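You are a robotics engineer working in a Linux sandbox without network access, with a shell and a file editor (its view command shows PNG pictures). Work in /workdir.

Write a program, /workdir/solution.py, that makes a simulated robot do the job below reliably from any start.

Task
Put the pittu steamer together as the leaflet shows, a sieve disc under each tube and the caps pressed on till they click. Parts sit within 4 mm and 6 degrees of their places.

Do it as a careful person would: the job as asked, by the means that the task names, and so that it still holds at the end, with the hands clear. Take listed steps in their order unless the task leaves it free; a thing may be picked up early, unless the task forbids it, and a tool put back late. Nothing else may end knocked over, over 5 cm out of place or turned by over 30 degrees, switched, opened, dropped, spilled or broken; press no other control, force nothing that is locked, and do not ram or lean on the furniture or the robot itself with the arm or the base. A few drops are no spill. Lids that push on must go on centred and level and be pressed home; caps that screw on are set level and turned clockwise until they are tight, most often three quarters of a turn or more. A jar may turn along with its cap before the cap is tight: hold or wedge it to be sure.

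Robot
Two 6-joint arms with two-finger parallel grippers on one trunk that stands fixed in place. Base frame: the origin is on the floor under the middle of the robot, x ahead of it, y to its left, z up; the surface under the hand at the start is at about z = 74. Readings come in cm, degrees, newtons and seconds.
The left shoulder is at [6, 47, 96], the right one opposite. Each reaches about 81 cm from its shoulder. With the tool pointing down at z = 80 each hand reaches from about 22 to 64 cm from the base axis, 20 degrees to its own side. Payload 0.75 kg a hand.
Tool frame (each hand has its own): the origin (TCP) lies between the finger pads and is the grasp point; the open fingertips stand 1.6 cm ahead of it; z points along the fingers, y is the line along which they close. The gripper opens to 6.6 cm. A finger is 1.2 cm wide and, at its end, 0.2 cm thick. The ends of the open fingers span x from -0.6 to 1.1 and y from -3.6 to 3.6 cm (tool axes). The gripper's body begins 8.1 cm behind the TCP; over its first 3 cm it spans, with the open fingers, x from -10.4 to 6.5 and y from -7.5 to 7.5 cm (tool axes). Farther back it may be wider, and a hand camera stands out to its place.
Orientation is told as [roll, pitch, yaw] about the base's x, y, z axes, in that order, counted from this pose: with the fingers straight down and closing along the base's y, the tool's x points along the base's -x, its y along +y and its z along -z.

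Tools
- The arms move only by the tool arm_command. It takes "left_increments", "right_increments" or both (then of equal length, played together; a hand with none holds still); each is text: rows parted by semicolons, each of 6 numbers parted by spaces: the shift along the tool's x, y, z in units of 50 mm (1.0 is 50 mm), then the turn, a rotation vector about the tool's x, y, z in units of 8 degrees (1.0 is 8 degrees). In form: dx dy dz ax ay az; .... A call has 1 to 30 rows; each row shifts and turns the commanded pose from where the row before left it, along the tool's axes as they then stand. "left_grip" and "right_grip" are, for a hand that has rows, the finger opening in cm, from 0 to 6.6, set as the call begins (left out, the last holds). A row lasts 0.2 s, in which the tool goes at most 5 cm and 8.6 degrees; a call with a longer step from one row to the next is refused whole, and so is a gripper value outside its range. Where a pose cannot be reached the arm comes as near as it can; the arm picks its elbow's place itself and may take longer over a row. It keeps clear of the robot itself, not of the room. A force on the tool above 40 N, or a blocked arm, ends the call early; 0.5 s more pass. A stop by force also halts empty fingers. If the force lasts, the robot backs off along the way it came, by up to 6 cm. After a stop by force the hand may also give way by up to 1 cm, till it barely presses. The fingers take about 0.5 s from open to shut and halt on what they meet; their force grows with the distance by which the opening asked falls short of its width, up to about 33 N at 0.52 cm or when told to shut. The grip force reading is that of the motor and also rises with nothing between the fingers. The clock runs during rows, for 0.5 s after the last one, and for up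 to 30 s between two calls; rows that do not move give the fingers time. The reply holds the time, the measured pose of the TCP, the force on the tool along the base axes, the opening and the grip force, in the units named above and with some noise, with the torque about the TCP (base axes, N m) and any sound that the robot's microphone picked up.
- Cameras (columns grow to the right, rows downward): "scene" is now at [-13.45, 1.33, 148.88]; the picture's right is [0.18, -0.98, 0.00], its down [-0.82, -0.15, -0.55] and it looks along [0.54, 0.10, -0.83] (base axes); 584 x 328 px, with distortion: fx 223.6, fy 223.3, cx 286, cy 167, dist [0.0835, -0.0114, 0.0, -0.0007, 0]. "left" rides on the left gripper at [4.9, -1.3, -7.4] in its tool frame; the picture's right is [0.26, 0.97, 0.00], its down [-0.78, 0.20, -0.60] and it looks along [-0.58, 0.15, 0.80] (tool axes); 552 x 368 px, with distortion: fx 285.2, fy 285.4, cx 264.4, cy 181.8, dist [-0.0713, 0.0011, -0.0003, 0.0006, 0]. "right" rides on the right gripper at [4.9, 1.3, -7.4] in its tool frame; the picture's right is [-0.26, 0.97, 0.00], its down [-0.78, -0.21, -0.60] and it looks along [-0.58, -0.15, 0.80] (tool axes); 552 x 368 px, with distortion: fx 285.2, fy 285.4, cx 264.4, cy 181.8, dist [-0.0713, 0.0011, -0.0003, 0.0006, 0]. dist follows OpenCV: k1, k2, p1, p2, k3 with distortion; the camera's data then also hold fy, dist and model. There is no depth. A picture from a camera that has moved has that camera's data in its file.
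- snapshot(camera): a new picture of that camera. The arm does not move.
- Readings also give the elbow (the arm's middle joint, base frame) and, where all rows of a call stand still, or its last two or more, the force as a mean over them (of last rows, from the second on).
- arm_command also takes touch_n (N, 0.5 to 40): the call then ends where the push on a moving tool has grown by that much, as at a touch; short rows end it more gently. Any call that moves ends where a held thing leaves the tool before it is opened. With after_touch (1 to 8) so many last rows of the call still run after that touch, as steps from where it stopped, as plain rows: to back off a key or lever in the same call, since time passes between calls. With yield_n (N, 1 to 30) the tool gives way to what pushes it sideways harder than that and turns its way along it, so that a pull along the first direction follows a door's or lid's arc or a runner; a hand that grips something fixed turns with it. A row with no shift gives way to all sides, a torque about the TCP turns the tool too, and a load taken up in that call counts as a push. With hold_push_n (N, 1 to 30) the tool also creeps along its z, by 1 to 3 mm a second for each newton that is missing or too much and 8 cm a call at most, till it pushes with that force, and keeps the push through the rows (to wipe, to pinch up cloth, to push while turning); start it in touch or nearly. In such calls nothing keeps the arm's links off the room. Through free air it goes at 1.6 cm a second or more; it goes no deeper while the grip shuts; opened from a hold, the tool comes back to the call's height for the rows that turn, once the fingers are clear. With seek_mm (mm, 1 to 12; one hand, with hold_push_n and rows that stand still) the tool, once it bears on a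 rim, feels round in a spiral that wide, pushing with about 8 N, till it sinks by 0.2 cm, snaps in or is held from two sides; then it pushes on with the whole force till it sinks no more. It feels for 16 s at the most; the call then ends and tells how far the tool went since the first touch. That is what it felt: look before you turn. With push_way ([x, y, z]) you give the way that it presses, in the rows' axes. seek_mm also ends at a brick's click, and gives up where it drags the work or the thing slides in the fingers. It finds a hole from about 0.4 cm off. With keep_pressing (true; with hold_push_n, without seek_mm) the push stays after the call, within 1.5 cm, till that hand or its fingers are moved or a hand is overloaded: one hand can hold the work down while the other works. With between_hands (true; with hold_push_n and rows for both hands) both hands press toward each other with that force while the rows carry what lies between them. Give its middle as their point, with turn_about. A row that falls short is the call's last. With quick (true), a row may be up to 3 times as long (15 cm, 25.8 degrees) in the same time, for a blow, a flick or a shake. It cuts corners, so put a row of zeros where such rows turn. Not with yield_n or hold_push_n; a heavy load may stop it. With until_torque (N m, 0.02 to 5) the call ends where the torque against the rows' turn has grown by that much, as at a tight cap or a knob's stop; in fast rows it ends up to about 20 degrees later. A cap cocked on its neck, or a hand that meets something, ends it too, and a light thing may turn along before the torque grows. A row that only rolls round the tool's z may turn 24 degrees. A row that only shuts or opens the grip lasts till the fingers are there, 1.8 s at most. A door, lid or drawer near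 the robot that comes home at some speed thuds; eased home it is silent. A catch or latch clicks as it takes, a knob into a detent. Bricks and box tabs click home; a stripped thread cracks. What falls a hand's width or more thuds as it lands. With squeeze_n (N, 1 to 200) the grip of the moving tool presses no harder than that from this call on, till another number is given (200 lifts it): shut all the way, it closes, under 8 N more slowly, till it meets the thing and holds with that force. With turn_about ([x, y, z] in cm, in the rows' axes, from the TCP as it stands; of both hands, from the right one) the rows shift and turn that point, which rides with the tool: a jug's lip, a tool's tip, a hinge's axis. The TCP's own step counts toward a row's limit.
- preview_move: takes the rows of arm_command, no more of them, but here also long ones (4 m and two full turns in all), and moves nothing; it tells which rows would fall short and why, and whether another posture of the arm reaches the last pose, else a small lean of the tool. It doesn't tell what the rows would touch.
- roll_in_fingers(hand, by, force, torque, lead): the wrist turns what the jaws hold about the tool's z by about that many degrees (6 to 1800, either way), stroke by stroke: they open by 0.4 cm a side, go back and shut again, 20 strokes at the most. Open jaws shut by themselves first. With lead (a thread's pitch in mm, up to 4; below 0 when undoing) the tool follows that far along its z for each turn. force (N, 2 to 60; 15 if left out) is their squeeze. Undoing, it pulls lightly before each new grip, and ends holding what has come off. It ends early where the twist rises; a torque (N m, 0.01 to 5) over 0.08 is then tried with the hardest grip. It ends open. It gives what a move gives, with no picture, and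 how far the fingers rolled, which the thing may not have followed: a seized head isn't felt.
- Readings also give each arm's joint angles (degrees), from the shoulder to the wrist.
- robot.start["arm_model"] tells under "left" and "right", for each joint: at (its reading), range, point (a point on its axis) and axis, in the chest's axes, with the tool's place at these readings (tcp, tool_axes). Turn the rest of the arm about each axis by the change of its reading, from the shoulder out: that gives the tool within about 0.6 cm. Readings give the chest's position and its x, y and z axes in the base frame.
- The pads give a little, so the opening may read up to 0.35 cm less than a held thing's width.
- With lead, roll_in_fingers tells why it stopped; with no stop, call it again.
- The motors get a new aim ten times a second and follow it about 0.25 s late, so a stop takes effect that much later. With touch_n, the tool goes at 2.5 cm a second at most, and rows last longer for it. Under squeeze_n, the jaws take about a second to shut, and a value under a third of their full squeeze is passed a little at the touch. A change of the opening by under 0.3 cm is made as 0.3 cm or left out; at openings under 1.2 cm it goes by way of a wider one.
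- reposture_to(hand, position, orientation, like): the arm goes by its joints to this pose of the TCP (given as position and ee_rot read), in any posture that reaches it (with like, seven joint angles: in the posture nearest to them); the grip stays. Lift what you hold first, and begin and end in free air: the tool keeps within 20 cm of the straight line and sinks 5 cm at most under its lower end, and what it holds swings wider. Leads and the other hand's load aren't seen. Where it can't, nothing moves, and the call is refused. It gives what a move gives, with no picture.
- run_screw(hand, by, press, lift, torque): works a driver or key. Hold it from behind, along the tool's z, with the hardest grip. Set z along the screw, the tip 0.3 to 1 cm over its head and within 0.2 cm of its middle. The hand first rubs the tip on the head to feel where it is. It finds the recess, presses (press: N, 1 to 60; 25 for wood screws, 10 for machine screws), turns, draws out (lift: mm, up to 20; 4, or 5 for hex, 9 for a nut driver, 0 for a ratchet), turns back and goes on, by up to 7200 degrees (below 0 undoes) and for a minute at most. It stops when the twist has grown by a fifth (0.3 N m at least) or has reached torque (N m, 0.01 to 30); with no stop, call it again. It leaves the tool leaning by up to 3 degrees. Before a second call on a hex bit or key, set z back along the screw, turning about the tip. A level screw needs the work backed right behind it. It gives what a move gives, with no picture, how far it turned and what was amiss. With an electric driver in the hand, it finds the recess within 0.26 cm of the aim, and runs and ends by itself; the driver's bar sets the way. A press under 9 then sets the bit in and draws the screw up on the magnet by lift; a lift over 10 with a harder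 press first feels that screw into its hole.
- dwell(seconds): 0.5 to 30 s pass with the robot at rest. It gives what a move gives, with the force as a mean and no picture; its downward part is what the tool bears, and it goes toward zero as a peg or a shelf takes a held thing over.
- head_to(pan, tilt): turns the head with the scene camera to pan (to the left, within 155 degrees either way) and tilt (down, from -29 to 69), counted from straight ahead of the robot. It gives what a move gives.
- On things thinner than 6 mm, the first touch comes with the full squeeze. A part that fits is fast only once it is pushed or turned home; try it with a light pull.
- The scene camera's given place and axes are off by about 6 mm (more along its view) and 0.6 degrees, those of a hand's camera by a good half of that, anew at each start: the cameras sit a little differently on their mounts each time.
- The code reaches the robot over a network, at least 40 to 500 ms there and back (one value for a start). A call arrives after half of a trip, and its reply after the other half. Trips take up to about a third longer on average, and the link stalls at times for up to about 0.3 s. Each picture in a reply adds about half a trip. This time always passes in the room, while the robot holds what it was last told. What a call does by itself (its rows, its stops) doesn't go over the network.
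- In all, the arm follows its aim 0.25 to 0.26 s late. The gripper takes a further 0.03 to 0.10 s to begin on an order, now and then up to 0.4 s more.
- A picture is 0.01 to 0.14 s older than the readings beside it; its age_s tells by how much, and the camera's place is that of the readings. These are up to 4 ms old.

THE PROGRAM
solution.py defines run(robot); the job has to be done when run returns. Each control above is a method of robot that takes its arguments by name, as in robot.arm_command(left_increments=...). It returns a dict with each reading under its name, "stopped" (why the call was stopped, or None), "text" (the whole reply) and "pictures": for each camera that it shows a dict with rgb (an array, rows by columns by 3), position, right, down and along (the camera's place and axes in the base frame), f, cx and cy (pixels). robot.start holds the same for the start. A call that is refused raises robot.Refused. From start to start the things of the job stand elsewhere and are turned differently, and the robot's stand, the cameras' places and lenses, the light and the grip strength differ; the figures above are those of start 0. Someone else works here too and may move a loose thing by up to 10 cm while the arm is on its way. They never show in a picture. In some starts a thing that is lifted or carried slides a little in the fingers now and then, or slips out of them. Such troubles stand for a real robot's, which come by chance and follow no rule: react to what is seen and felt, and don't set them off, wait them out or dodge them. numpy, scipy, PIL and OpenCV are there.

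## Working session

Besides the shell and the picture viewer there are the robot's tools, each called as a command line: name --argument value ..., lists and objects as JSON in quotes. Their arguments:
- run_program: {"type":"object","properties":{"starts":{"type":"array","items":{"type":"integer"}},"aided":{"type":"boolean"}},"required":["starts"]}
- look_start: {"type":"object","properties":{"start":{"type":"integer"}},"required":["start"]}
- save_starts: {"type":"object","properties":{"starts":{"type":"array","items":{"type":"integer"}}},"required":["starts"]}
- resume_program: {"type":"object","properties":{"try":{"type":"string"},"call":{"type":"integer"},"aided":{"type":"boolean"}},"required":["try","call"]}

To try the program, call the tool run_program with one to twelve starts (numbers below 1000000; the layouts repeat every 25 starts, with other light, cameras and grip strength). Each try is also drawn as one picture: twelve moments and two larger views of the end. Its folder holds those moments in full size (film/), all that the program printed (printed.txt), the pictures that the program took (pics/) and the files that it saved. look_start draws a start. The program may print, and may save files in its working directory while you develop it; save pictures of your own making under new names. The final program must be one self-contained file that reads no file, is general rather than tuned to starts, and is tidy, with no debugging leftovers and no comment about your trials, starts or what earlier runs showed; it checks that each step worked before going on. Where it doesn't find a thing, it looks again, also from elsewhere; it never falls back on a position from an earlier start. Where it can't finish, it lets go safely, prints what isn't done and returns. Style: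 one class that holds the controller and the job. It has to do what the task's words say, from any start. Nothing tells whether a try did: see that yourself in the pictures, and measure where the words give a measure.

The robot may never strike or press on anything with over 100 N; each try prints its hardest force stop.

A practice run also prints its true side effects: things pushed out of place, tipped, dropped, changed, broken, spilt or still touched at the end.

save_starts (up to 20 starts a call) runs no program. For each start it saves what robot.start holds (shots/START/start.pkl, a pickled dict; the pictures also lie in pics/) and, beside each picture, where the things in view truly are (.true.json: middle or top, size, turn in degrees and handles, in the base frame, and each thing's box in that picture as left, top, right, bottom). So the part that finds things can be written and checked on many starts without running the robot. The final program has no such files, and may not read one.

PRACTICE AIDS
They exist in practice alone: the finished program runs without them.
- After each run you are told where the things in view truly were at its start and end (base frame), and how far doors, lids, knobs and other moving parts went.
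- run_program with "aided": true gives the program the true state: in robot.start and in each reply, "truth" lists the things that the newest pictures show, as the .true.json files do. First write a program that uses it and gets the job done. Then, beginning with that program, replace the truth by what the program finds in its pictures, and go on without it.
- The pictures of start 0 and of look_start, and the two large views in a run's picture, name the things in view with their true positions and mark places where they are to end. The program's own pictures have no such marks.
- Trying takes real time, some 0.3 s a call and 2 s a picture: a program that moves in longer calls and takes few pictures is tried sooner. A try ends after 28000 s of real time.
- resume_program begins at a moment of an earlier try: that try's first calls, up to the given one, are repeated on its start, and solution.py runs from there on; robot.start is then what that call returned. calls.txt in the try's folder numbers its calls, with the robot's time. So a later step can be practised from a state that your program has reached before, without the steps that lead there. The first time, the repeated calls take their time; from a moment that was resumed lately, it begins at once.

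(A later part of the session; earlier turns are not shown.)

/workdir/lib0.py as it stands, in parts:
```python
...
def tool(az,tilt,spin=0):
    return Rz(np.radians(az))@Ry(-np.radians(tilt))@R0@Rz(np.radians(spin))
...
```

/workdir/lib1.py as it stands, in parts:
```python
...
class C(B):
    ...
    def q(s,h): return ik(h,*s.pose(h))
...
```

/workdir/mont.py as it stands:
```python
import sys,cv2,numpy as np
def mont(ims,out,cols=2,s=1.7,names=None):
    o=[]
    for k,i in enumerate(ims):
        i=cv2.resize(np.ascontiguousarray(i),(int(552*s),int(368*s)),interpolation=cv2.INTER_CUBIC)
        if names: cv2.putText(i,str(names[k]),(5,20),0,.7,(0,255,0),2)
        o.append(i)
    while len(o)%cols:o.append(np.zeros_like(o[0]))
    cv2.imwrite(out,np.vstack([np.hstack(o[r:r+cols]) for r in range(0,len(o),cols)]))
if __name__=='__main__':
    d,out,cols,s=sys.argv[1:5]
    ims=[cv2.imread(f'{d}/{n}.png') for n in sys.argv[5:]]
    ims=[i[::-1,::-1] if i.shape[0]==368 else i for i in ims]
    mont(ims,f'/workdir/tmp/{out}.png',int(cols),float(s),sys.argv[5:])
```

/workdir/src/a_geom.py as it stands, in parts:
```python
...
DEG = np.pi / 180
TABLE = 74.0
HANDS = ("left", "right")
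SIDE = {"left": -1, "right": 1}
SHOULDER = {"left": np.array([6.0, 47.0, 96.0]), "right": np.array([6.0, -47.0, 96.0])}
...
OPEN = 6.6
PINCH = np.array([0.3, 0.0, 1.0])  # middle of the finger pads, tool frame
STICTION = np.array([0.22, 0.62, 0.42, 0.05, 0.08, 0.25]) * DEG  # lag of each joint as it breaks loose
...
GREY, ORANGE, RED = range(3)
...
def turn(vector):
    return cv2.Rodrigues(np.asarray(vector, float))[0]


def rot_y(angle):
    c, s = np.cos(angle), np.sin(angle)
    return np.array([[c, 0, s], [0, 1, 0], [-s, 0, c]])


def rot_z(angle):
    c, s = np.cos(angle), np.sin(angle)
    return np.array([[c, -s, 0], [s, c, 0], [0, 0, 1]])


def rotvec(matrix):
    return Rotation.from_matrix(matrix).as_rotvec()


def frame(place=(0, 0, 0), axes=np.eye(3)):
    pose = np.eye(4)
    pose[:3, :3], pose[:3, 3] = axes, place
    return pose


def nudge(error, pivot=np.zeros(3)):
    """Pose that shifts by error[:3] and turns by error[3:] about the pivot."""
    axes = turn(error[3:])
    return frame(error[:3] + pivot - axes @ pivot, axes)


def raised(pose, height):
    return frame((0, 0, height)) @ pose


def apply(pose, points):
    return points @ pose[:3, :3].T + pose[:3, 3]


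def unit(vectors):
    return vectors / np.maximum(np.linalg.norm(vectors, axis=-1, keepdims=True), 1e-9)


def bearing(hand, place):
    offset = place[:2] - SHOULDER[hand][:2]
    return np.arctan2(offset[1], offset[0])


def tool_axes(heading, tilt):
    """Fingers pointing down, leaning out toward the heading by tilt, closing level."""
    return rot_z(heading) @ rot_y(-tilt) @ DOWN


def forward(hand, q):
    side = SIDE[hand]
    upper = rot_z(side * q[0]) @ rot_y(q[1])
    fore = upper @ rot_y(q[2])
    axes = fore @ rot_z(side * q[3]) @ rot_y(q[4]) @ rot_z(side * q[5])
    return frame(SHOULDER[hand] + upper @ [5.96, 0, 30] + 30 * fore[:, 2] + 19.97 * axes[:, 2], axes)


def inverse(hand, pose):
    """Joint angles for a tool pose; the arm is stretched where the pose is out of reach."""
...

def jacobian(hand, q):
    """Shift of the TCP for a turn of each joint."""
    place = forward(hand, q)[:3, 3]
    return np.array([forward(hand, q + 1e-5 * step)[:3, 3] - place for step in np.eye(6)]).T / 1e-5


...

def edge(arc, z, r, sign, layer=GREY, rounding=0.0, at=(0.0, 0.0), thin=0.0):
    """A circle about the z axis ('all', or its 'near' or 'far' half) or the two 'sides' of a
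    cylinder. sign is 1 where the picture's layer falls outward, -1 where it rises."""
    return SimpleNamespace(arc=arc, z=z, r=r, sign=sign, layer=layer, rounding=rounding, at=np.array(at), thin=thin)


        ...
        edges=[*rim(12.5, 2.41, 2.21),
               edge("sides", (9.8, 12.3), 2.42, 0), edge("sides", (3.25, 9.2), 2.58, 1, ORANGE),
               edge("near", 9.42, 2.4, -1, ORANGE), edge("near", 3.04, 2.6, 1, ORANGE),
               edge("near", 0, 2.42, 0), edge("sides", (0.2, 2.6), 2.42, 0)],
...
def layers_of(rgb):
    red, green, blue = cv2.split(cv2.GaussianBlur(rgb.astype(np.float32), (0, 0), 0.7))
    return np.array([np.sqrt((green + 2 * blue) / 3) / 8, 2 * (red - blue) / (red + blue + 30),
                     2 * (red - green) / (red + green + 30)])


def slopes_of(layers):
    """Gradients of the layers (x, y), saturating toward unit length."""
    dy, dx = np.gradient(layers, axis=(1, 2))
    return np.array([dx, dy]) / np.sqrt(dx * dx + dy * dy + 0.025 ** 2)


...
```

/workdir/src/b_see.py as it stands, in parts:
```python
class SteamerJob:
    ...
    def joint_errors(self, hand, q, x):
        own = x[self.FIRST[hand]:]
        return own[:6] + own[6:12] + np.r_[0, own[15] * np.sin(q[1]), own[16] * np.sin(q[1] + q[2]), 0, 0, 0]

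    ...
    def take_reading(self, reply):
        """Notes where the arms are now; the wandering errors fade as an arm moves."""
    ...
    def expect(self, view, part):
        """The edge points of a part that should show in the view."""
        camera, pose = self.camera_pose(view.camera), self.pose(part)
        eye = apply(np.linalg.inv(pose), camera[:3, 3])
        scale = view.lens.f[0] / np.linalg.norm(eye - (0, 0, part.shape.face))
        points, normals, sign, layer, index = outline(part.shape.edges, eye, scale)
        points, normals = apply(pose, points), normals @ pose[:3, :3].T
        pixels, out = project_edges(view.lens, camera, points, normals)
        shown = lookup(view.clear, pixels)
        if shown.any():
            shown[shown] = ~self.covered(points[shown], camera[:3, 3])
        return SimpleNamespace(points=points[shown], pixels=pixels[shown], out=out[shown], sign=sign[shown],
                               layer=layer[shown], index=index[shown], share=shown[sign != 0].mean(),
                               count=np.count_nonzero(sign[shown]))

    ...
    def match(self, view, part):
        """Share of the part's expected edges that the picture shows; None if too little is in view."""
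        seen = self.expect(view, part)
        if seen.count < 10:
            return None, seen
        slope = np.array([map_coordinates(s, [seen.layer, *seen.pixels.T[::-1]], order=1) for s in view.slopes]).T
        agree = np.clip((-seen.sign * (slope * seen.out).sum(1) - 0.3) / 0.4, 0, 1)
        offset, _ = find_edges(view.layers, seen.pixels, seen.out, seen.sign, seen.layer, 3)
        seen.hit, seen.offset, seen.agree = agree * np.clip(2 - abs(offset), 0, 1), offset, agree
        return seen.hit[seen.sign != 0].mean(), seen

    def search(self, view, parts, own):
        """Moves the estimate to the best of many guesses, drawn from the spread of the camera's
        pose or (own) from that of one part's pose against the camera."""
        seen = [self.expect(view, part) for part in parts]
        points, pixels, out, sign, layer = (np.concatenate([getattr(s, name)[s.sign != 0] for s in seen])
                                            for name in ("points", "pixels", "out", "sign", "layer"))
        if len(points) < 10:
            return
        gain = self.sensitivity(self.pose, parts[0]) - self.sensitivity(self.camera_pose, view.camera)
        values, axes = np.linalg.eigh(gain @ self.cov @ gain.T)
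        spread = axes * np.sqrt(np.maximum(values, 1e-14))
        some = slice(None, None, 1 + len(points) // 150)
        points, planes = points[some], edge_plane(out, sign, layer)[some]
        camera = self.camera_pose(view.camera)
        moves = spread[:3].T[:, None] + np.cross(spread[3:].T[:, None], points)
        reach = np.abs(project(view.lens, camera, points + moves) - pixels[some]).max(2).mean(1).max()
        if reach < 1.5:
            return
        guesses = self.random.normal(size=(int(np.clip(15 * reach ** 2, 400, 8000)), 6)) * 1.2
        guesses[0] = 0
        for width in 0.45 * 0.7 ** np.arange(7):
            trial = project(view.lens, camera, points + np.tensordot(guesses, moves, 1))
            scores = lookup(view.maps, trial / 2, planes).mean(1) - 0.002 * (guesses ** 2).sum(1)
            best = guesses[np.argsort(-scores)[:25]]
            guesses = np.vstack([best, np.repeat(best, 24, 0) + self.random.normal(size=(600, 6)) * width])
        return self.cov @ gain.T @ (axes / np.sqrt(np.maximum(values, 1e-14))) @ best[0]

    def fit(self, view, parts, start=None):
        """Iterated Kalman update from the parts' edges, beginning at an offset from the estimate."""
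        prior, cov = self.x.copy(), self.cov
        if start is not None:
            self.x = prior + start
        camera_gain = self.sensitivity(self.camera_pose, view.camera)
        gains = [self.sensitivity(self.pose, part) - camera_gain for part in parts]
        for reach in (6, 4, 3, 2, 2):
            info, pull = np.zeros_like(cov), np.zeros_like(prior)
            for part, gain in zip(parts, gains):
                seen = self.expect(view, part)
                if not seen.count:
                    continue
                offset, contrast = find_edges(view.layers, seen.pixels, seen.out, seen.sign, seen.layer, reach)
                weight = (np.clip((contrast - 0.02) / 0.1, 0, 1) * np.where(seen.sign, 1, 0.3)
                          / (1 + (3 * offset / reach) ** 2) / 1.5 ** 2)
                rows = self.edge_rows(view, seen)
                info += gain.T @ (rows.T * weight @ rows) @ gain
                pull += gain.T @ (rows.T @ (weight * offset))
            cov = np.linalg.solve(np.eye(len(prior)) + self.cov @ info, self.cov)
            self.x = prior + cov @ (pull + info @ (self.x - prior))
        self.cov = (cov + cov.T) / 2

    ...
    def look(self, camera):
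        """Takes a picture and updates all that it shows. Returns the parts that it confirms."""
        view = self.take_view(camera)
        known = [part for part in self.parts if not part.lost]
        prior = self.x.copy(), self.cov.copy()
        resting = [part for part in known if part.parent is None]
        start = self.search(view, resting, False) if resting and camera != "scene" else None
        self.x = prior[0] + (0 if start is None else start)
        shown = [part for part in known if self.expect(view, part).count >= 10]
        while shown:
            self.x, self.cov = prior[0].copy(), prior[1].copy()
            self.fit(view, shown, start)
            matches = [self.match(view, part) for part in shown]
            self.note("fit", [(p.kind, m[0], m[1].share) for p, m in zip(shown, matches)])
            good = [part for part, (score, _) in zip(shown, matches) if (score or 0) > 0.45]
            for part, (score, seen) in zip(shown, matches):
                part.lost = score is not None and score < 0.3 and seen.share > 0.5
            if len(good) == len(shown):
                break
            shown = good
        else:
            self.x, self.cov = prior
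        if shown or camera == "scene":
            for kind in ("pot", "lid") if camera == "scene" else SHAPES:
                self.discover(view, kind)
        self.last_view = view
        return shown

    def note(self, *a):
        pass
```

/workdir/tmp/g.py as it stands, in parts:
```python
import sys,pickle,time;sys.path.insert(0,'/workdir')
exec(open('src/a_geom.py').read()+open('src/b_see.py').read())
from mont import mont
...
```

View /workdir/tmp/v.png

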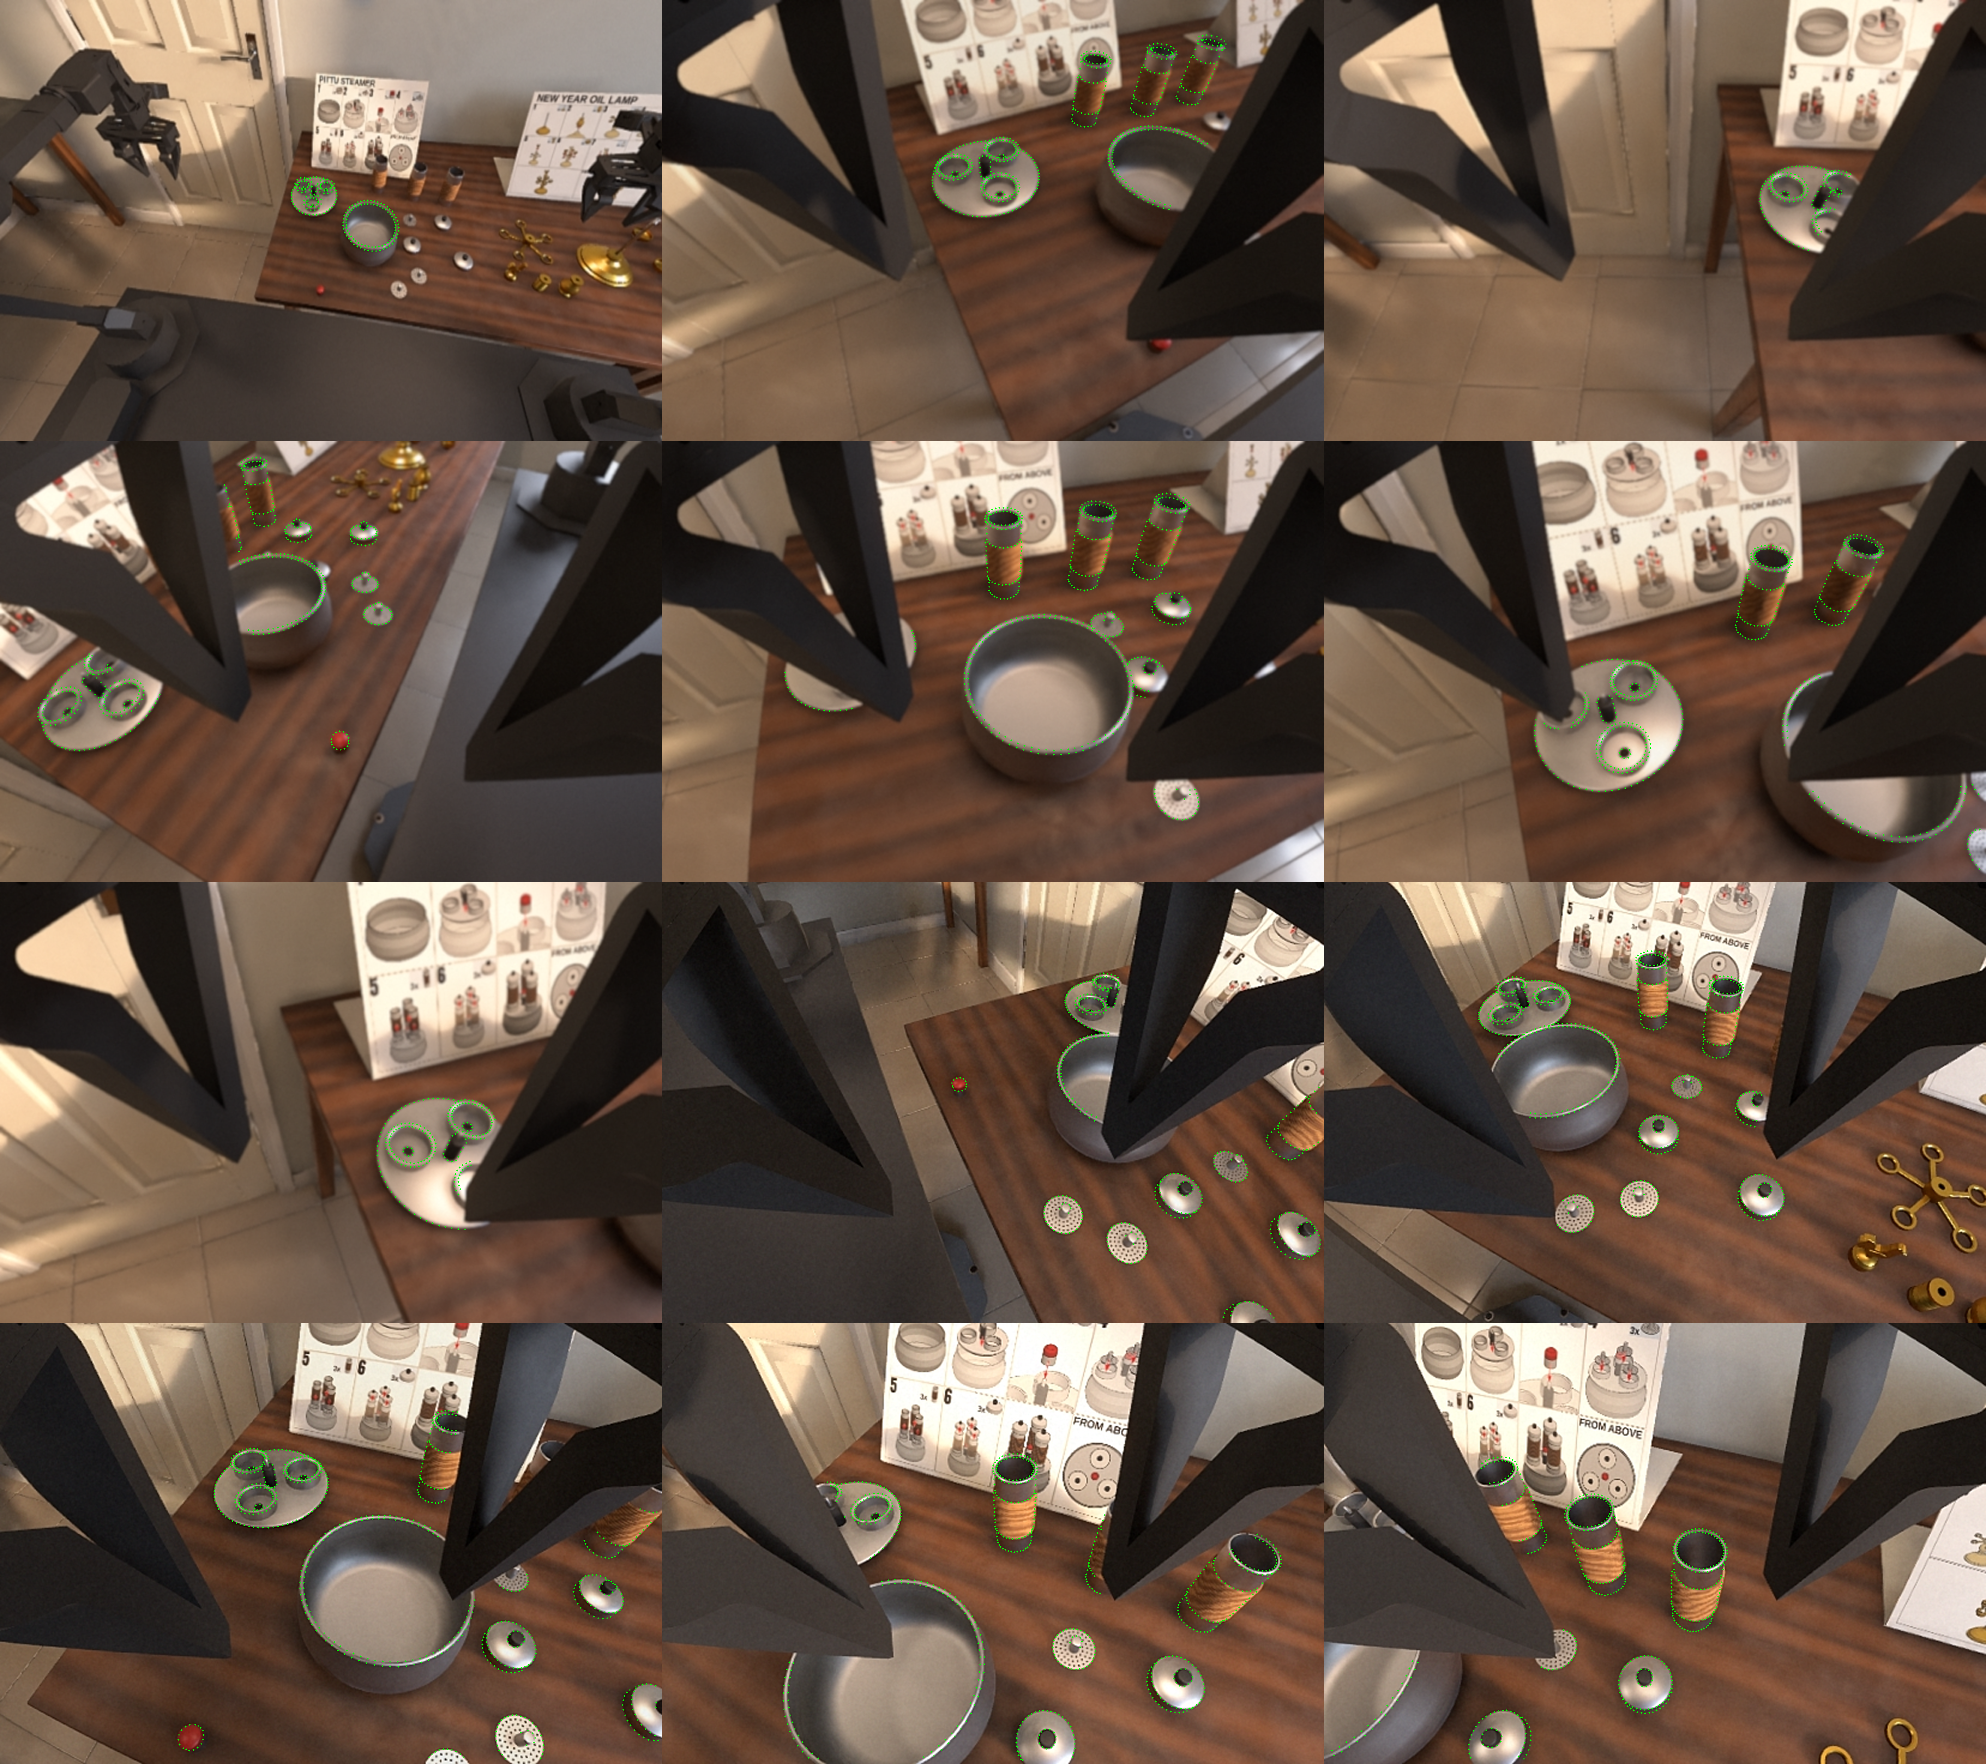

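```bash
cd /workdir; python3 - <<'E'
s=open('src/a_geom.py').read()
s=s.replace('''def edge(arc, z, r, sign, layer=GREY, rounding=0.0, at=(0.0, 0.0), thin=0.0):''','''def edge(arc, z, r, sign, layer=GREY, rounding=0.0, at=(0.0, 0.0), thin=0.0, weight=1.0):''')
s=s.replace('''rounding=rounding, at=np.array(at), thin=thin)''','''rounding=rounding, at=np.array(at), thin=thin,
                           weight=weight if sign else 0.3)''')
s=s.replace('edge("sides", (3.25, 9.2), 2.58, 1, ORANGE),','edge("sides", (3.25, 9.2), 2.58, 1, ORANGE, weight=0.2),')
s=s.replace('edge("near", 9.42, 2.4, -1, ORANGE), edge("near", 3.04, 2.6, 1, ORANGE),','edge("near", 9.42, 2.4, -1, ORANGE, weight=0.4), edge("near", 3.04, 2.6, 1, ORANGE, weight=0.15),')
s=s.replace("np.sqrt((green + 2 * blue) / 3) / 8","(green + 2 * blue) / 450")
s=s.replace("    dy, dx = np.gradient(layers, axis=(1, 2))\n","    dy, dx = np.gradient([1.5 * np.sqrt(layers[GREY]), *layers[1:]], axis=(1, 2))\n")
s+='''

# ---------------------------------------------------------------- the hand among the things

# How each kind is handled. tip: height of the fingertips over its foot; width: where it is held;
# gap: opening to come and go with; depth: how far it sinks into its seat; tilt: most lean of the
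# tool at the seat; standoff: how far short of the seat the camera sees past it.
HANDLING = {
    "lid": SimpleNamespace(tip=3.1, width=1.7, gap=3.6, depth=1.0, tilt=45, standoff=11),
    "valve": SimpleNamespace(tip=0.8, width=2.2, gap=4.2, depth=1.4, tilt=35, standoff=2),
    "disc": SimpleNamespace(tip=1.0, width=1.2, gap=3.0, depth=1.8, tilt=20, standoff=3),
    "tube": SimpleNamespace(tip=9.9, width=4.8, gap=OPEN, depth=1.6, tilt=15, standoff=6),
    "cap": SimpleNamespace(tip=2.42, width=1.5, gap=3.4, depth=1.2, tilt=20, standoff=4),
}


def box(xs, ys, zs):
    return np.stack(np.meshgrid(xs, ys, zs), -1).reshape(-1, 3)


def hand_points(hand, width):
    """Points on the outside of a gripper, tool frame."""
    fingers = [(x, side * (width / 2 + 0.23 + 0.43 * min(t, 5.5)), 1.5 - t) for side in (-1, 1)
               for t in (0, 1.2, 2.5, 4, 5.5, 7.5) for x in (-0.15 - 0.35 * t, 0.83 + 0.2 * t)]
    return np.vstack([fingers, box((3.3, 6.4), 1.27 * SIDE[hand] + np.array([-1.5, 1.5]), (-5.9, -9)),
                      box((-3.5, 0, 3.5), np.linspace(-7.5, 7.5, 7), (-8.1, -11)),
                      box((-10.4, -7), (-2.3, 0, 2.3), (-8.1, -13)), box((-4, 0, 4), (-3, 3), (-14, -18, -22))])


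def forearm_points(hand, q):
    upper = rot_z(SIDE[hand] * q[0]) @ rot_y(q[1])
    return apply(frame(SHOULDER[hand] + upper @ [5.96, 0, 30], upper @ rot_y(q[2])),
                 box((3.5,), (-3, 0, 3), np.linspace(6, 30, 7)))


def within_limits(q, margin=0.0):
    return (q[1] < (68 - margin) * DEG and q[2] > (23 + 2 * margin) * DEG and 12 * DEG < q[4] < 122 * DEG
            and abs(q[3]) < 100 * DEG and abs(q[5]) < 170 * DEG)


def clearance(points, columns):
    """Least distance from the points to upright columns (x, y, radius, top)."""
    across = np.hypot(points[:, :1] - columns[:, 0], points[:, 1:2] - columns[:, 1]) - columns[:, 2]
    return np.maximum(across, points[:, 2:] - columns[:, 3]).min(initial=20)


def sweep(hand, start, end):
    """Poses from start to end, round the shoulder, easing in and out."""
    ends = []
    for pose in (start, end):
        heading = bearing(hand, pose[:3, 3])
        ends.append((heading, frame(axes=rot_z(-heading)) @ frame(-SHOULDER[hand]) @ pose))
    (first, near), (last, far) = ends
    twist = rotvec(near[:3, :3].T @ far[:3, :3])
    length = np.hypot(np.linalg.norm(far[:3, 3] - near[:3, 3]), (last - first) * max(near[0, 3], far[0, 3]))
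    count = 2 + int(max(length / 2.6, (np.linalg.norm(twist) + abs(last - first)) / (4.6 * DEG)))
    return [frame(SHOULDER[hand], rot_z(first + t * (last - first)))
            @ frame(near[:3, 3] + t * (far[:3, 3] - near[:3, 3]), near[:3, :3] @ turn(t * twist))
            for t in (1 - np.cos(np.pi * np.arange(1, count + 1) / count)) / 2]


def grasp_pose(kind, place, heading, tilt):
    axes = tool_axes(heading, tilt)
    height = HANDLING[kind].tip + 0.52 * (np.cos(tilt) + np.sin(tilt))
    return frame(place + (0, 0, height) - axes @ PINCH, axes)


def backed(pose, distance):
    return pose @ frame((0, 0, -distance))
'''
open('src/a_geom.py','w').write(s)
s=open('src/b_see.py').read()
s=s.replace('''        return SimpleNamespace(points=points[shown], pixels=pixels[shown], out=out[shown], sign=sign[shown],
                               layer=layer[shown], index=index[shown], share=shown[sign != 0].mean(),
                               count=np.count_nonzero(sign[shown]))''','''        weight = np.array([e.weight for e in part.shape.edges])[index]
        return SimpleNamespace(points=points[shown], pixels=pixels[shown], out=out[shown], sign=sign[shown],
                               layer=layer[shown], index=index[shown], weight=weight[shown],
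                               share=np.average(shown, weights=weight * abs(sign)), count=(weight * abs(sign))[shown].sum())''')
s=s.replace("return seen.hit[seen.sign != 0].mean(), seen","return np.average(seen.hit, weights=seen.weight * abs(seen.sign)), seen")
s=s.replace('''                weight = (np.clip((contrast - 0.02) / 0.1, 0, 1) * np.where(seen.sign, 1, 0.3)
                          / (1 + (3 * offset / reach) ** 2) / 1.5 ** 2)''','''                weight = seen.weight * np.clip((contrast - 0.02) / 0.1, 0, 1) / (1 + (3 * offset / reach) ** 2) / 1.5 ** 2''')
s=s.replace("def search(self, view, parts, own):","def search(self, view, parts):").replace("self.search(view, resting, False)","self.search(view, resting)")
open('src/b_see.py','w').write(s)
E
python3 tmp/g.py 1 5 17 22 31 19 13 11| grep -v -e true -e off\ '\['
```

```text
1 time 9 pot[0.82 0.02] lid[0.82 0.04] valve[0.89 0.05] disc[0.8  0.07] disc[0.8  0.01] disc[0.78 0.01] tube[0.77 0.08] tube[0.77 0.02] tube[0.81 0.02] cap[0.89 0.06] cap[0.88 0.  ] cap[0.82 0.03]
   false [(0.54, 'cap'), (0.45, 'cap'), (0.43, 'cap'), (0.43, 'cap'), (0.41, 'cap'), (0.4, 'cap'), (0.4, 'cap'), (0.36, 'cap')] 
   lowfit [(0.53, 'tube', 0.5), (0.53, 'tube', 1.0), (0.59, 'pot', 0.2), (0.61, 'tube', 1.0), (0.65, 'tube', 0.4), (0.67, 'tube', 1.0), (0.7, 'lid', 0.8), (0.71, 'tube', 1.0)]
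5 time 8 pot[ 0.68 -0.21] lid[ 0.67 -0.15] valve[ 0.6  -0.02] disc[ 0.68 -0.24] disc[ 0.64 -0.26] disc[ 0.66 -0.22] tube[ 0.68 -0.24] tube[ 0.7  -0.28] tube[ 0.66 -0.18] cap[ 0.71 -0.25] cap[ 0.67 -0.2 ] cap[ 0.72 -0.24]
   false [(0.76, 'cap'), (0.72, 'valve'), (0.71, 'valve'), (0.71, 'valve'), (0.69, 'disc'), (0.64, 'valve'), (0.64, 'disc'), (0.63, 'valve')] 
   lowfit [(0.73, 'tube', 1.0), (0.78, 'lid', 0.9), (0.78, 'pot', 0.7), (0.78, 'tube', 1.0), (0.79, 'lid', 0.5), (0.83, 'pot', 0.9), (0.83, 'tube', 0.3), (0.84, 'tube', 0.2)]
17 time 7 pot[ 0.54 -0.  ] lid[0.58 0.15] valve[0.52 0.07] disc[0.52 0.05] disc[0.48 0.08] disc[0.48 0.03] tube[0.51 0.01] tube[0.48 0.02] tube[0.46 0.03] cap[0.58 0.05] cap[0.52 0.03] cap[ 0.47 -0.02]
   false [(0.69, 'disc'), (0.57, 'disc'), (0.57, 'disc'), (0.53, 'disc'), (0.51, 'disc'), (0.48, 'disc'), (0.46, 'disc'), (0.46, 'cap')] 
   lowfit [(0.63, 'tube', 1.0), (0.67, 'tube', 0.5), (0.69, 'lid', 0.1), (0.72, 'lid', 0.1), (0.74, 'lid', 0.1), (0.79, 'tube', 1.0), (0.8, 'lid', 0.2), (0.81, 'lid', 0.7)]
22 time 7 pot[-0.1  -0.89] lid[-0.04 -0.81] valve[-0.04 -0.78] disc[-0.14 -0.78] disc[-0.24 -0.78] disc[-0.36 -0.74] tube[-0.19 -0.9 ] tube[-0.32 -0.92] tube[-0.07 -0.86] cap[-0.19 -0.98] cap[-0.29 -0.75] cap[-0.25 -0.83]
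   false [(0.6, 'disc'), (0.6, 'disc'), (0.55, 'disc'), (0.54, 'cap'), (0.51, 'cap'), (0.48, 'cap'), (0.46, 'tube'), (0.46, 'cap')] 
   lowfit [(0.57, 'tube', 1.0), (0.57, 'tube', 1.0), (0.59, 'tube', 1.0), (0.64, 'tube', 0.5), (0.66, 'tube', 1.0), (0.67, 'tube', 1.0), (0.67, 'tube', 1.0), (0.69, 'pot', 0.2)]
31 time 9 pot[0.01 0.34] lid[0.14 0.36] valve[0.02 0.38] disc[0.07 0.44] disc[-0.05  0.41] disc[-0.12  0.37] tube[0.04 0.31] tube[-0.04  0.37] tube[-0.11  0.29] cap[0.05 0.24] cap[-0.06  0.31] cap[-0.04  0.36]
   false [(0.6, 'disc'), (0.59, 'disc'), (0.57, 'disc'), (0.52, 'disc'), (0.5, 'disc'), (0.48, 'tube'), (0.45, 'cap'), (0.44, 'pot')] 
   lowfit [(0.5, 'pot', 0.2), (0.51, 'tube', 1.0), (0.69, 'tube', 1.0), (0.7, 'tube', 0.8), (0.71, 'tube', 1.0), (0.73, 'tube', 1.0), (0.75, 'lid', 0.9), (0.79, 'lid', 0.7)]
19 time 9 pot[-0.04  0.36] lid[0.01 0.38] valve[0.03 0.34] disc[0.01 0.35] disc[0.04 0.35] disc[0.09 0.33] tube[-0.01  0.36] tube[0.01 0.41] tube[0.   0.35] cap[0.1  0.38] cap[0.05 0.38] cap[0.   0.29]
   false [(0.74, 'disc'), (0.65, 'cap'), (0.64, 'cap'), (0.61, 'disc'), (0.6, 'disc'), (0.57, 'disc'), (0.51, 'cap'), (0.48, 'cap')] 
   lowfit [(0.58, 'tube', 1.0), (0.66, 'tube', 0.6), (0.67, 'lid', 0.3), (0.68, 'pot', 0.2), (0.69, 'tube', 1.0), (0.7, 'lid', 0.8), (0.7, 'tube', 1.0), (0.71, 'cap', 0.3)]
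13 time 7 pot[ 0.04 -0.55] lid[ 0.2  -0.69] valve[ 0.13 -0.45] disc[ 0.07 -0.48] disc[ 0.   -0.58] disc[-0.01 -0.69] tube[ 0.07 -0.73] tube[-0.04 -0.66] tube[ 0.04 -0.68] cap[-0.04 -0.6 ] cap[ 0.01 -0.56] cap[ 0.07 -0.58]
   false [(0.65, 'disc'), (0.65, 'disc'), (0.65, 'cap'), (0.63, 'disc'), (0.6, 'disc'), (0.6, 'disc'), (0.58, 'valve'), (0.53, 'valve')] 
   lowfit [(0.53, 'pot', 0.2), (0.54, 'pot', 0.1), (0.54, 'tube', 1.0), (0.6, 'tube', 1.0), (0.64, 'tube', 1.0), (0.68, 'tube', 1.0), (0.69, 'tube', 1.0), (0.69, 'tube', 1.0)]
11 time 7 pot[0.6  0.93] lid[0.22 1.02] valve[0.38 0.67] disc[0.53 0.65] disc[1.19 1.14] disc[0.68 1.22] tube[0.91 1.04] tube[1.02 1.18] tube[1.17 1.28] cap[1.02 0.84] cap[1.07 0.73] cap[1.18 0.93]
   false [(0.63, 'disc'), (0.61, 'disc'), (0.6, 'disc'), (0.6, 'disc'), (0.58, 'disc'), (0.56, 'disc'), (0.55, 'disc'), (0.53, 'disc')] 
   lowfit [(0.46, 'pot', 0.2), (0.62, 'tube', 1.0), (0.65, 'tube', 0.4), (0.68, 'tube', 0.4), (0.69, 'lid', 0.8), (0.71, 'tube', 0.7), (0.76, 'lid', 0.6), (0.76, 'tube', 0.7)]
cap 0 far all 1.44 2.73 1 0 n 1878 hit 0.97 con 0.30 off -0.07 mad 0.13
cap 0 near all 1.44 2.73 1 0 n 1970 hit 0.99 con 0.55 off -0.09 mad 0.18
cap 1 near near 2.28 0.75 -1 0 n 493 hit 1.00 con 0.60 off -0.17 mad 0.14
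cap 2 far far 3.4 0.75 -1 0 n 494 hit 0.95 con 0.32 off 0.03 mad 0.20
cap 2 near far 3.4 0.75 -1 0 n 2 hit 1.00 con 0.63 off 0.26 mad 0.31
cap 3 near sides (2.28, 3.15) 0.75 -1 0 n 223 hit 1.00 con 0.41 off 0.23 mad 0.15
cap 4 near near 0 2.75 0 0 n 1769 hit 0.00 con 0.10 off -0.01 mad 0.35
cap 5 near sides (0.1, 1.34) 2.75 0 0 n 214 hit 0.00 con 0.43 off -0.56 mad 0.21
disc 0 far all 0.2 2.38 1 0 n 1570 hit 1.00 con 0.48 off 0.04 mad 0.10
disc 0 near all 0.2 2.38 1 0 n 1629 hit 1.00 con 0.52 off 0.05 mad 0.09
disc 1 near sides (0.4, 2.1) 0.59 0 0 n 258 hit 0.00 con 0.20 off 0.07 mad 0.38
disc 2 far far 2.4 0.59 0 0 n 384 hit 0.00 con 0.24 off -0.28 mad 0.76
lid 0 far all 1.07 8.81 1 0 n 1247 hit 0.99 con 0.35 off 0.05 mad 0.14
lid 0 near all 1.07 8.81 1 0 n 1539 hit 0.99 con 0.58 off -0.01 mad 0.16
lid 1 near near 1.19 0.86 -1 0 n 160 hit 0.97 con 0.44 off -0.11 mad 0.15
lid 2 far far 4.6 0.86 -1 0 n 159 hit 0.94 con 0.29 off 0.26 mad 0.22
lid 2 near far 4.6 0.86 -1 0 n 1 hit 1.00 con 0.71 off -0.13 mad 0.00
lid 3 near sides (1.3, 4.4) 0.86 -1 0 n 231 hit 0.98 con 0.31 off 0.05 mad 0.16
lid 4 far all 2.94 2.7 1 0 n 1785 hit 0.80 con 0.21 off -0.37 mad 0.30
lid 4 near all 2.94 2.7 1 0 n 1789 hit 0.59 con 0.12 off -0.52 mad 0.32
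lid 5 far all 2.94 2.7 -1 0 n 1776 hit 0.94 con 0.26 off -0.11 mad 0.35
lid 5 near all 2.94 2.7 -1 0 n 1811 hit 0.66 con 0.15 off 0.35 mad 0.34
lid 6 far all 1.18 0.63 -1 0 n 357 hit 0.92 con 0.38 off 0.09 mad 0.21
lid 6 near all 1.18 0.63 -1 0 n 364 hit 1.00 con 0.42 off -0.22 mad 0.19
pot 0 far all 8.8 8.32 1 0 n 1565 hit 0.95 con 0.40 off -0.07 mad 0.17
pot 0 near all 8.8 8.32 1 0 n 1851 hit 0.99 con 0.38 off -0.18 mad 0.18
pot 1 far all 8.8 8.32 -1 0 n 1575 hit 1.00 con 0.34 off 0.09 mad 0.18
pot 1 near all 8.8 8.32 -1 0 n 1868 hit 0.69 con 0.25 off 0.41 mad 0.21
tube 0 far all 12.5 2.31 1 0 n 1759 hit 0.60 con 0.15 off -0.06 mad 0.24
tube 0 near all 12.5 2.31 1 0 n 1888 hit 0.88 con 0.34 off 0.05 mad 0.19
tube 1 far all 12.5 2.31 -1 0 n 1779 hit 0.92 con 0.38 off 0.52 mad 0.32
tube 1 near all 12.5 2.31 -1 0 n 1907 hit 0.99 con 0.55 off 0.40 mad 0.20
tube 2 near sides (9.8, 12.3) 2.42 0 0 n 653 hit 0.00 con 0.27 off -0.06 mad 0.37
tube 3 near sides (3.25, 9.2) 2.58 1 1 n 1740 hit 0.45 con 0.09 off 0.48 mad 0.90
tube 4 near near 9.42 2.4 -1 1 n 1845 hit 0.81 con 0.19 off -0.64 mad 0.52
tube 5 near near 3.04 2.6 1 1 n 1977 hit 0.55 con 0.12 off 0.80 mad 0.79
tube 6 near near 0 2.42 0 0 n 1816 hit 0.00 con 0.05 off -0.24 mad 0.25
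tube 7 near sides (0.2, 2.6) 2.42 0 0 n 589 hit 0.00 con 0.07 off 0.07 mad 0.57
valve 0 near near 1.42 1.1 1 2 n 131 hit 0.99 con 0.39 off 0.20 mad 0.20
valve 1 far far 2.4 1.1 1 2 n 145 hit 0.98 con 0.32 off 0.40 mad 0.24
valve 2 near sides (1.42, 1.87) 1.1 1 2 n 42 hit 0.96 con 0.33 off 0.42 mad 0.20
```

```bash
cd /workdir; cat > src/c_move.py <<'E'

    # ------------------------------------------------------------ moving

    def joints_for(self, hand, pose):
        """The joint readings at which the tool truly has this pose."""
        q = inverse(hand, frame(-self.x[self.FIRST[hand]:][12:15]) @ pose)
        return q - self.joint_errors(hand, q, self.x)

    def play(self, hand, joints, lags, grip=None, **options):
        """Runs through joint readings, the command leading each by the lag that friction needs."""
        start = self.q[hand]
        command, rows = forward(hand, start + self.lag[hand]), []
        for q, lag in zip([*joints, joints[-1]], [*lags, lags[-1]]):
            step = np.linalg.inv(command) @ forward(hand, q + lag)
            row = np.r_[step[:3, 3] / 5, rotvec(step[:3, :3]) / (8 * DEG)]
            parts = 1 + int(max(np.linalg.norm(row[:3]), np.linalg.norm(row[3:])) / 0.98)
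            rows += [" ".join(f"{value:.5f}" for value in row / parts)] * parts
            command = command @ step
        if grip is not None:
            options[hand + "_grip"] = grip
        for chunk in np.array_split(rows, (len(rows) + 29) // 30):
            self.take_reading(self.robot.arm_command(**{hand + "_increments": "; ".join(chunk)}, **options))
            if self.reading["stopped"]:
                self.lag[hand] = np.zeros(6)
                return False
        moved, lag = self.q[hand] - start, lags[-1]
        slid = (moved * np.sign(lag) > 0.08 * DEG) & (abs(lag) > 0.99 * STICTION)
        self.lag[hand] = np.where(slid, STICTION * np.sign(lag), np.clip(joints[-1] + lag - self.q[hand], -STICTION, STICTION))
        return True

    def follow(self, hand, poses, **options):
        joints, lags = [self.q[hand]], [self.lag[hand]]
        for pose in poses:
            joints.append(self.joints_for(hand, pose))
            lags.append(np.clip(lags[-1] + (joints[-1] - joints[-2]) * STICTION / (0.1 * DEG), -STICTION, STICTION))
        return self.play(hand, joints[1:], lags[1:], **options)

    def move(self, hand, pose, **options):
        return self.follow(hand, sweep(hand, self.pose(hand), pose), **options)

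    def creep(self, hand, pose, point=PINCH, rows=4, **options):
        """A short, exact move of a point of the tool frame; friction is taken up before it starts."""
        start, lag = self.q[hand], self.lag[hand]
        goal = self.joints_for(hand, pose)
        wanted, q = apply(forward(hand, goal), point), goal.copy()
        q[3:] = np.where(abs(goal - start)[3:] < 0.4 * DEG, start[3:], goal[3:])
        for _ in range(2):
            q[:3] += np.linalg.solve(jacobian(hand, q, point)[:, :3], wanted - apply(forward(hand, q), point))
        change = q - start
        change[(abs(change) < 0.04 * DEG) & (change * lag <= 0)] = 0
        lead = np.where(change, STICTION * np.sign(change), lag)
        joints, lags = ([start] * 2, [(lag + lead) / 2, lead]) if abs(lead - lag).max() > 0.1 * DEG else ([], [])
        joints += [start + change * (1 - t ** 1.7) for t in np.linspace(1, 0, rows + 1)[1:]]
        return self.play(hand, joints, lags + [lead] * rows, **options)

    def miss(self, hand, pose, point=PINCH):
        return apply(self.pose(hand), point) - apply(pose, point)

    def set_grip(self, hand, opening, **options):
        self.play(hand, [self.q[hand]], [self.lag[hand]], opening, **options)
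        return self.reading[hand + "_width"]

    # ------------------------------------------------------------ planning

    def columns(self, without=(), extra=()):
        """All that stands on the table, as upright columns (x, y, radius, top)."""
        found = [(0, 0, 500, TABLE - 0.3), *self.clutter, *extra]
        for part in self.parts:
            if part.base is not None and part.parent not in HANDS and not any(part is p for p in without):
                pose = self.pose(part)
                for x, y, _, top, radius, _ in part.shape.solids:
                    centre = apply(pose, np.array([x, y, top]))
                    found.append((*centre[:2], radius, centre[2]))
        return np.array(found)

    def held(self, hand):
        return next((part for part in self.parts if part.parent == hand), None)

    def room(self, hand, pose, points, columns, margin=0.0):
        """Clearance of the hand and forearm at a pose; -inf where the arm cannot take it."""
        q = self.joints_for(hand, pose)
        if not within_limits(q, margin):
            return -np.inf
        return clearance(np.vstack([apply(pose, points), forearm_points(hand, q)]), columns)

    def leaned(self, hand, pose):
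        """The pose, leaned outward about the fingertips as far as the arm needs to reach it."""
        across = rot_z(bearing(hand, pose[:3, 3])) @ (0, -1, 0)
        for lean in np.arange(0, 60, 2) * DEG:
            result = nudge(np.r_[0, 0, 0, lean * across], pose[:3, 3]) @ pose
            if within_limits(self.joints_for(hand, result)):
                break
        return result

    def travel(self, hand, goal, **options):
        """Up, across and down to a pose, on the shortest of some routes that keeps clear."""
        start, columns, part = self.pose(hand), self.columns(), self.held(hand)
        points = hand_points(hand, max(self.reading[hand + "_width"], options.get("grip", 0)))
        if part:
            around = np.arange(24) * 15 * DEG
            foot = part.shape.radius * np.c_[np.cos(around), np.sin(around), 0 * around]
            points = np.vstack([points, apply(np.linalg.inv(start) @ self.pose(part), np.vstack([foot, foot / 2]))])

        def shifted(pose, height, reach):
            offset = pose[:2, 3] - SHOULDER[hand][:2]
            return frame((*(unit(offset) * min(reach - np.linalg.norm(offset), 0)), height - pose[2, 3])) @ pose

        wanted = min(2.0, *(self.room(hand, self.leaned(hand, end), points, columns) - 0.2 for end in (start, goal)))
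        lowest, routes = max(start[2, 3], goal[2, 3]), []
        for height in lowest + np.array([0, 2, 4, 7, 10, 14, 18, 23, 28, 34]):
            for reach in (99, 50, 44, 38, 30):
                corners = [start, shifted(start, height, 99), shifted(start, height, reach),
                           shifted(goal, height, reach), shifted(goal, height, 99), goal]
                legs = [(a, b) for a, b in zip(corners, corners[1:]) if abs(a - b).max() > 1e-3]
                routes.append((sum(np.linalg.norm(a[:3, 3] - b[:3, 3]) + 1 for a, b in legs), legs))
        best = -np.inf, []
        for _, legs in sorted(routes, key=lambda route: route[0]):
            poses, least = [], np.inf
            for pose in (self.leaned(hand, pose) for a, b in legs for pose in sweep(hand, a, b)):
                poses.append(pose)
                least = min(least, self.room(hand, pose, points, columns))
                if least <= best[0]:
                    break
            best = max(best, (least, poses), key=lambda route: route[0])
            if least >= wanted:
                break
        self.note("travel", hand, round(wanted, 1), round(best[0], 1), len(best[1]))
        if best[1] and not self.follow(hand, best[1], **options):
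            raise RuntimeError("the arm was stopped on its way")

    def stance_costs(self, hand, kind, place, tilt, columns):
        """What speaks against holding a part at this place with this tilt, for each swing of the tool."""
        costs, points = [], hand_points(hand, HANDLING[kind].gap)
        for swing in SWINGS:
            pose = grasp_pose(kind, place, bearing(hand, place) + swing, tilt)
            room = self.room(hand, pose, points, columns, 1.0)
            if room > 0.2:
                room = min(room, self.room(hand, raised(pose, HANDLING[kind].depth + 1), points, columns, 1.0),
                           self.room(hand, backed(pose, 6), points, columns))
            costs.append(abs(swing) / (30 * DEG) + 2 * max(2 - room, 0) ** 2 if room > 0.2 else np.inf)
        return np.array(costs)

    def plan_carry(self, hand, part, source, target, columns, seat=None):
        """Cheapest way for one hand to take a part from source to target."""
        best = SimpleNamespace(cost=np.inf)
        for tilt in np.arange(0, 56, 5):
            cost = tilt / 10 + (max(tilt - HANDLING[part.kind].tilt, 0) / 2 if seat else 0)
            if cost > best.cost:
                break
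            take = self.stance_costs(hand, part.kind, source, tilt * DEG, columns)
            if np.isfinite(take).any():
                costs = cost + take[:, None] + self.stance_costs(hand, part.kind, target, tilt * DEG, seat or columns)
                if seat and part is self.lid:  # one socket should end nearest to the shoulder
                    socket = np.arctan2(*self.pose(part)[1::-1, 0]) - bearing(hand, source)
                    costs += 1 + np.cos(3 * (socket + SWINGS - SWINGS[:, None]))
                i, k = np.unravel_index(costs.argmin(), costs.shape)
                if costs[i, k] < best.cost:
                    best = SimpleNamespace(cost=costs[i, k], hand=hand, tilt=tilt * DEG, take=SWINGS[i],
                                           put=SWINGS[k], target=target)
        return best
E
python3 - <<'E'
s=open('/workdir/src/a_geom.py').read()
s=s.replace('''def jacobian(hand, q):
    """Shift of the TCP for a turn of each joint."""
    place = forward(hand, q)[:3, 3]
    return np.array([forward(hand, q + 1e-5 * step)[:3, 3] - place for step in np.eye(6)]).T / 1e-5''','''def jacobian(hand, q, point):
    """Shift of a point of the tool frame for a turn of each joint."""
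    place = apply(forward(hand, q), point)
    return np.array([apply(forward(hand, q + 1e-5 * step), point) - place for step in np.eye(6)]).T / 1e-5''')
s=s.replace('''

def box(xs''','''SWINGS = np.array([-90, -65, -45, -30, -15, 0, 15, 30, 45, 65, 90]) * DEG  # tool's heading off the arm's


def box(xs''')
open('/workdir/src/a_geom.py','w').write(s)
E
```

```text
(no output)
```

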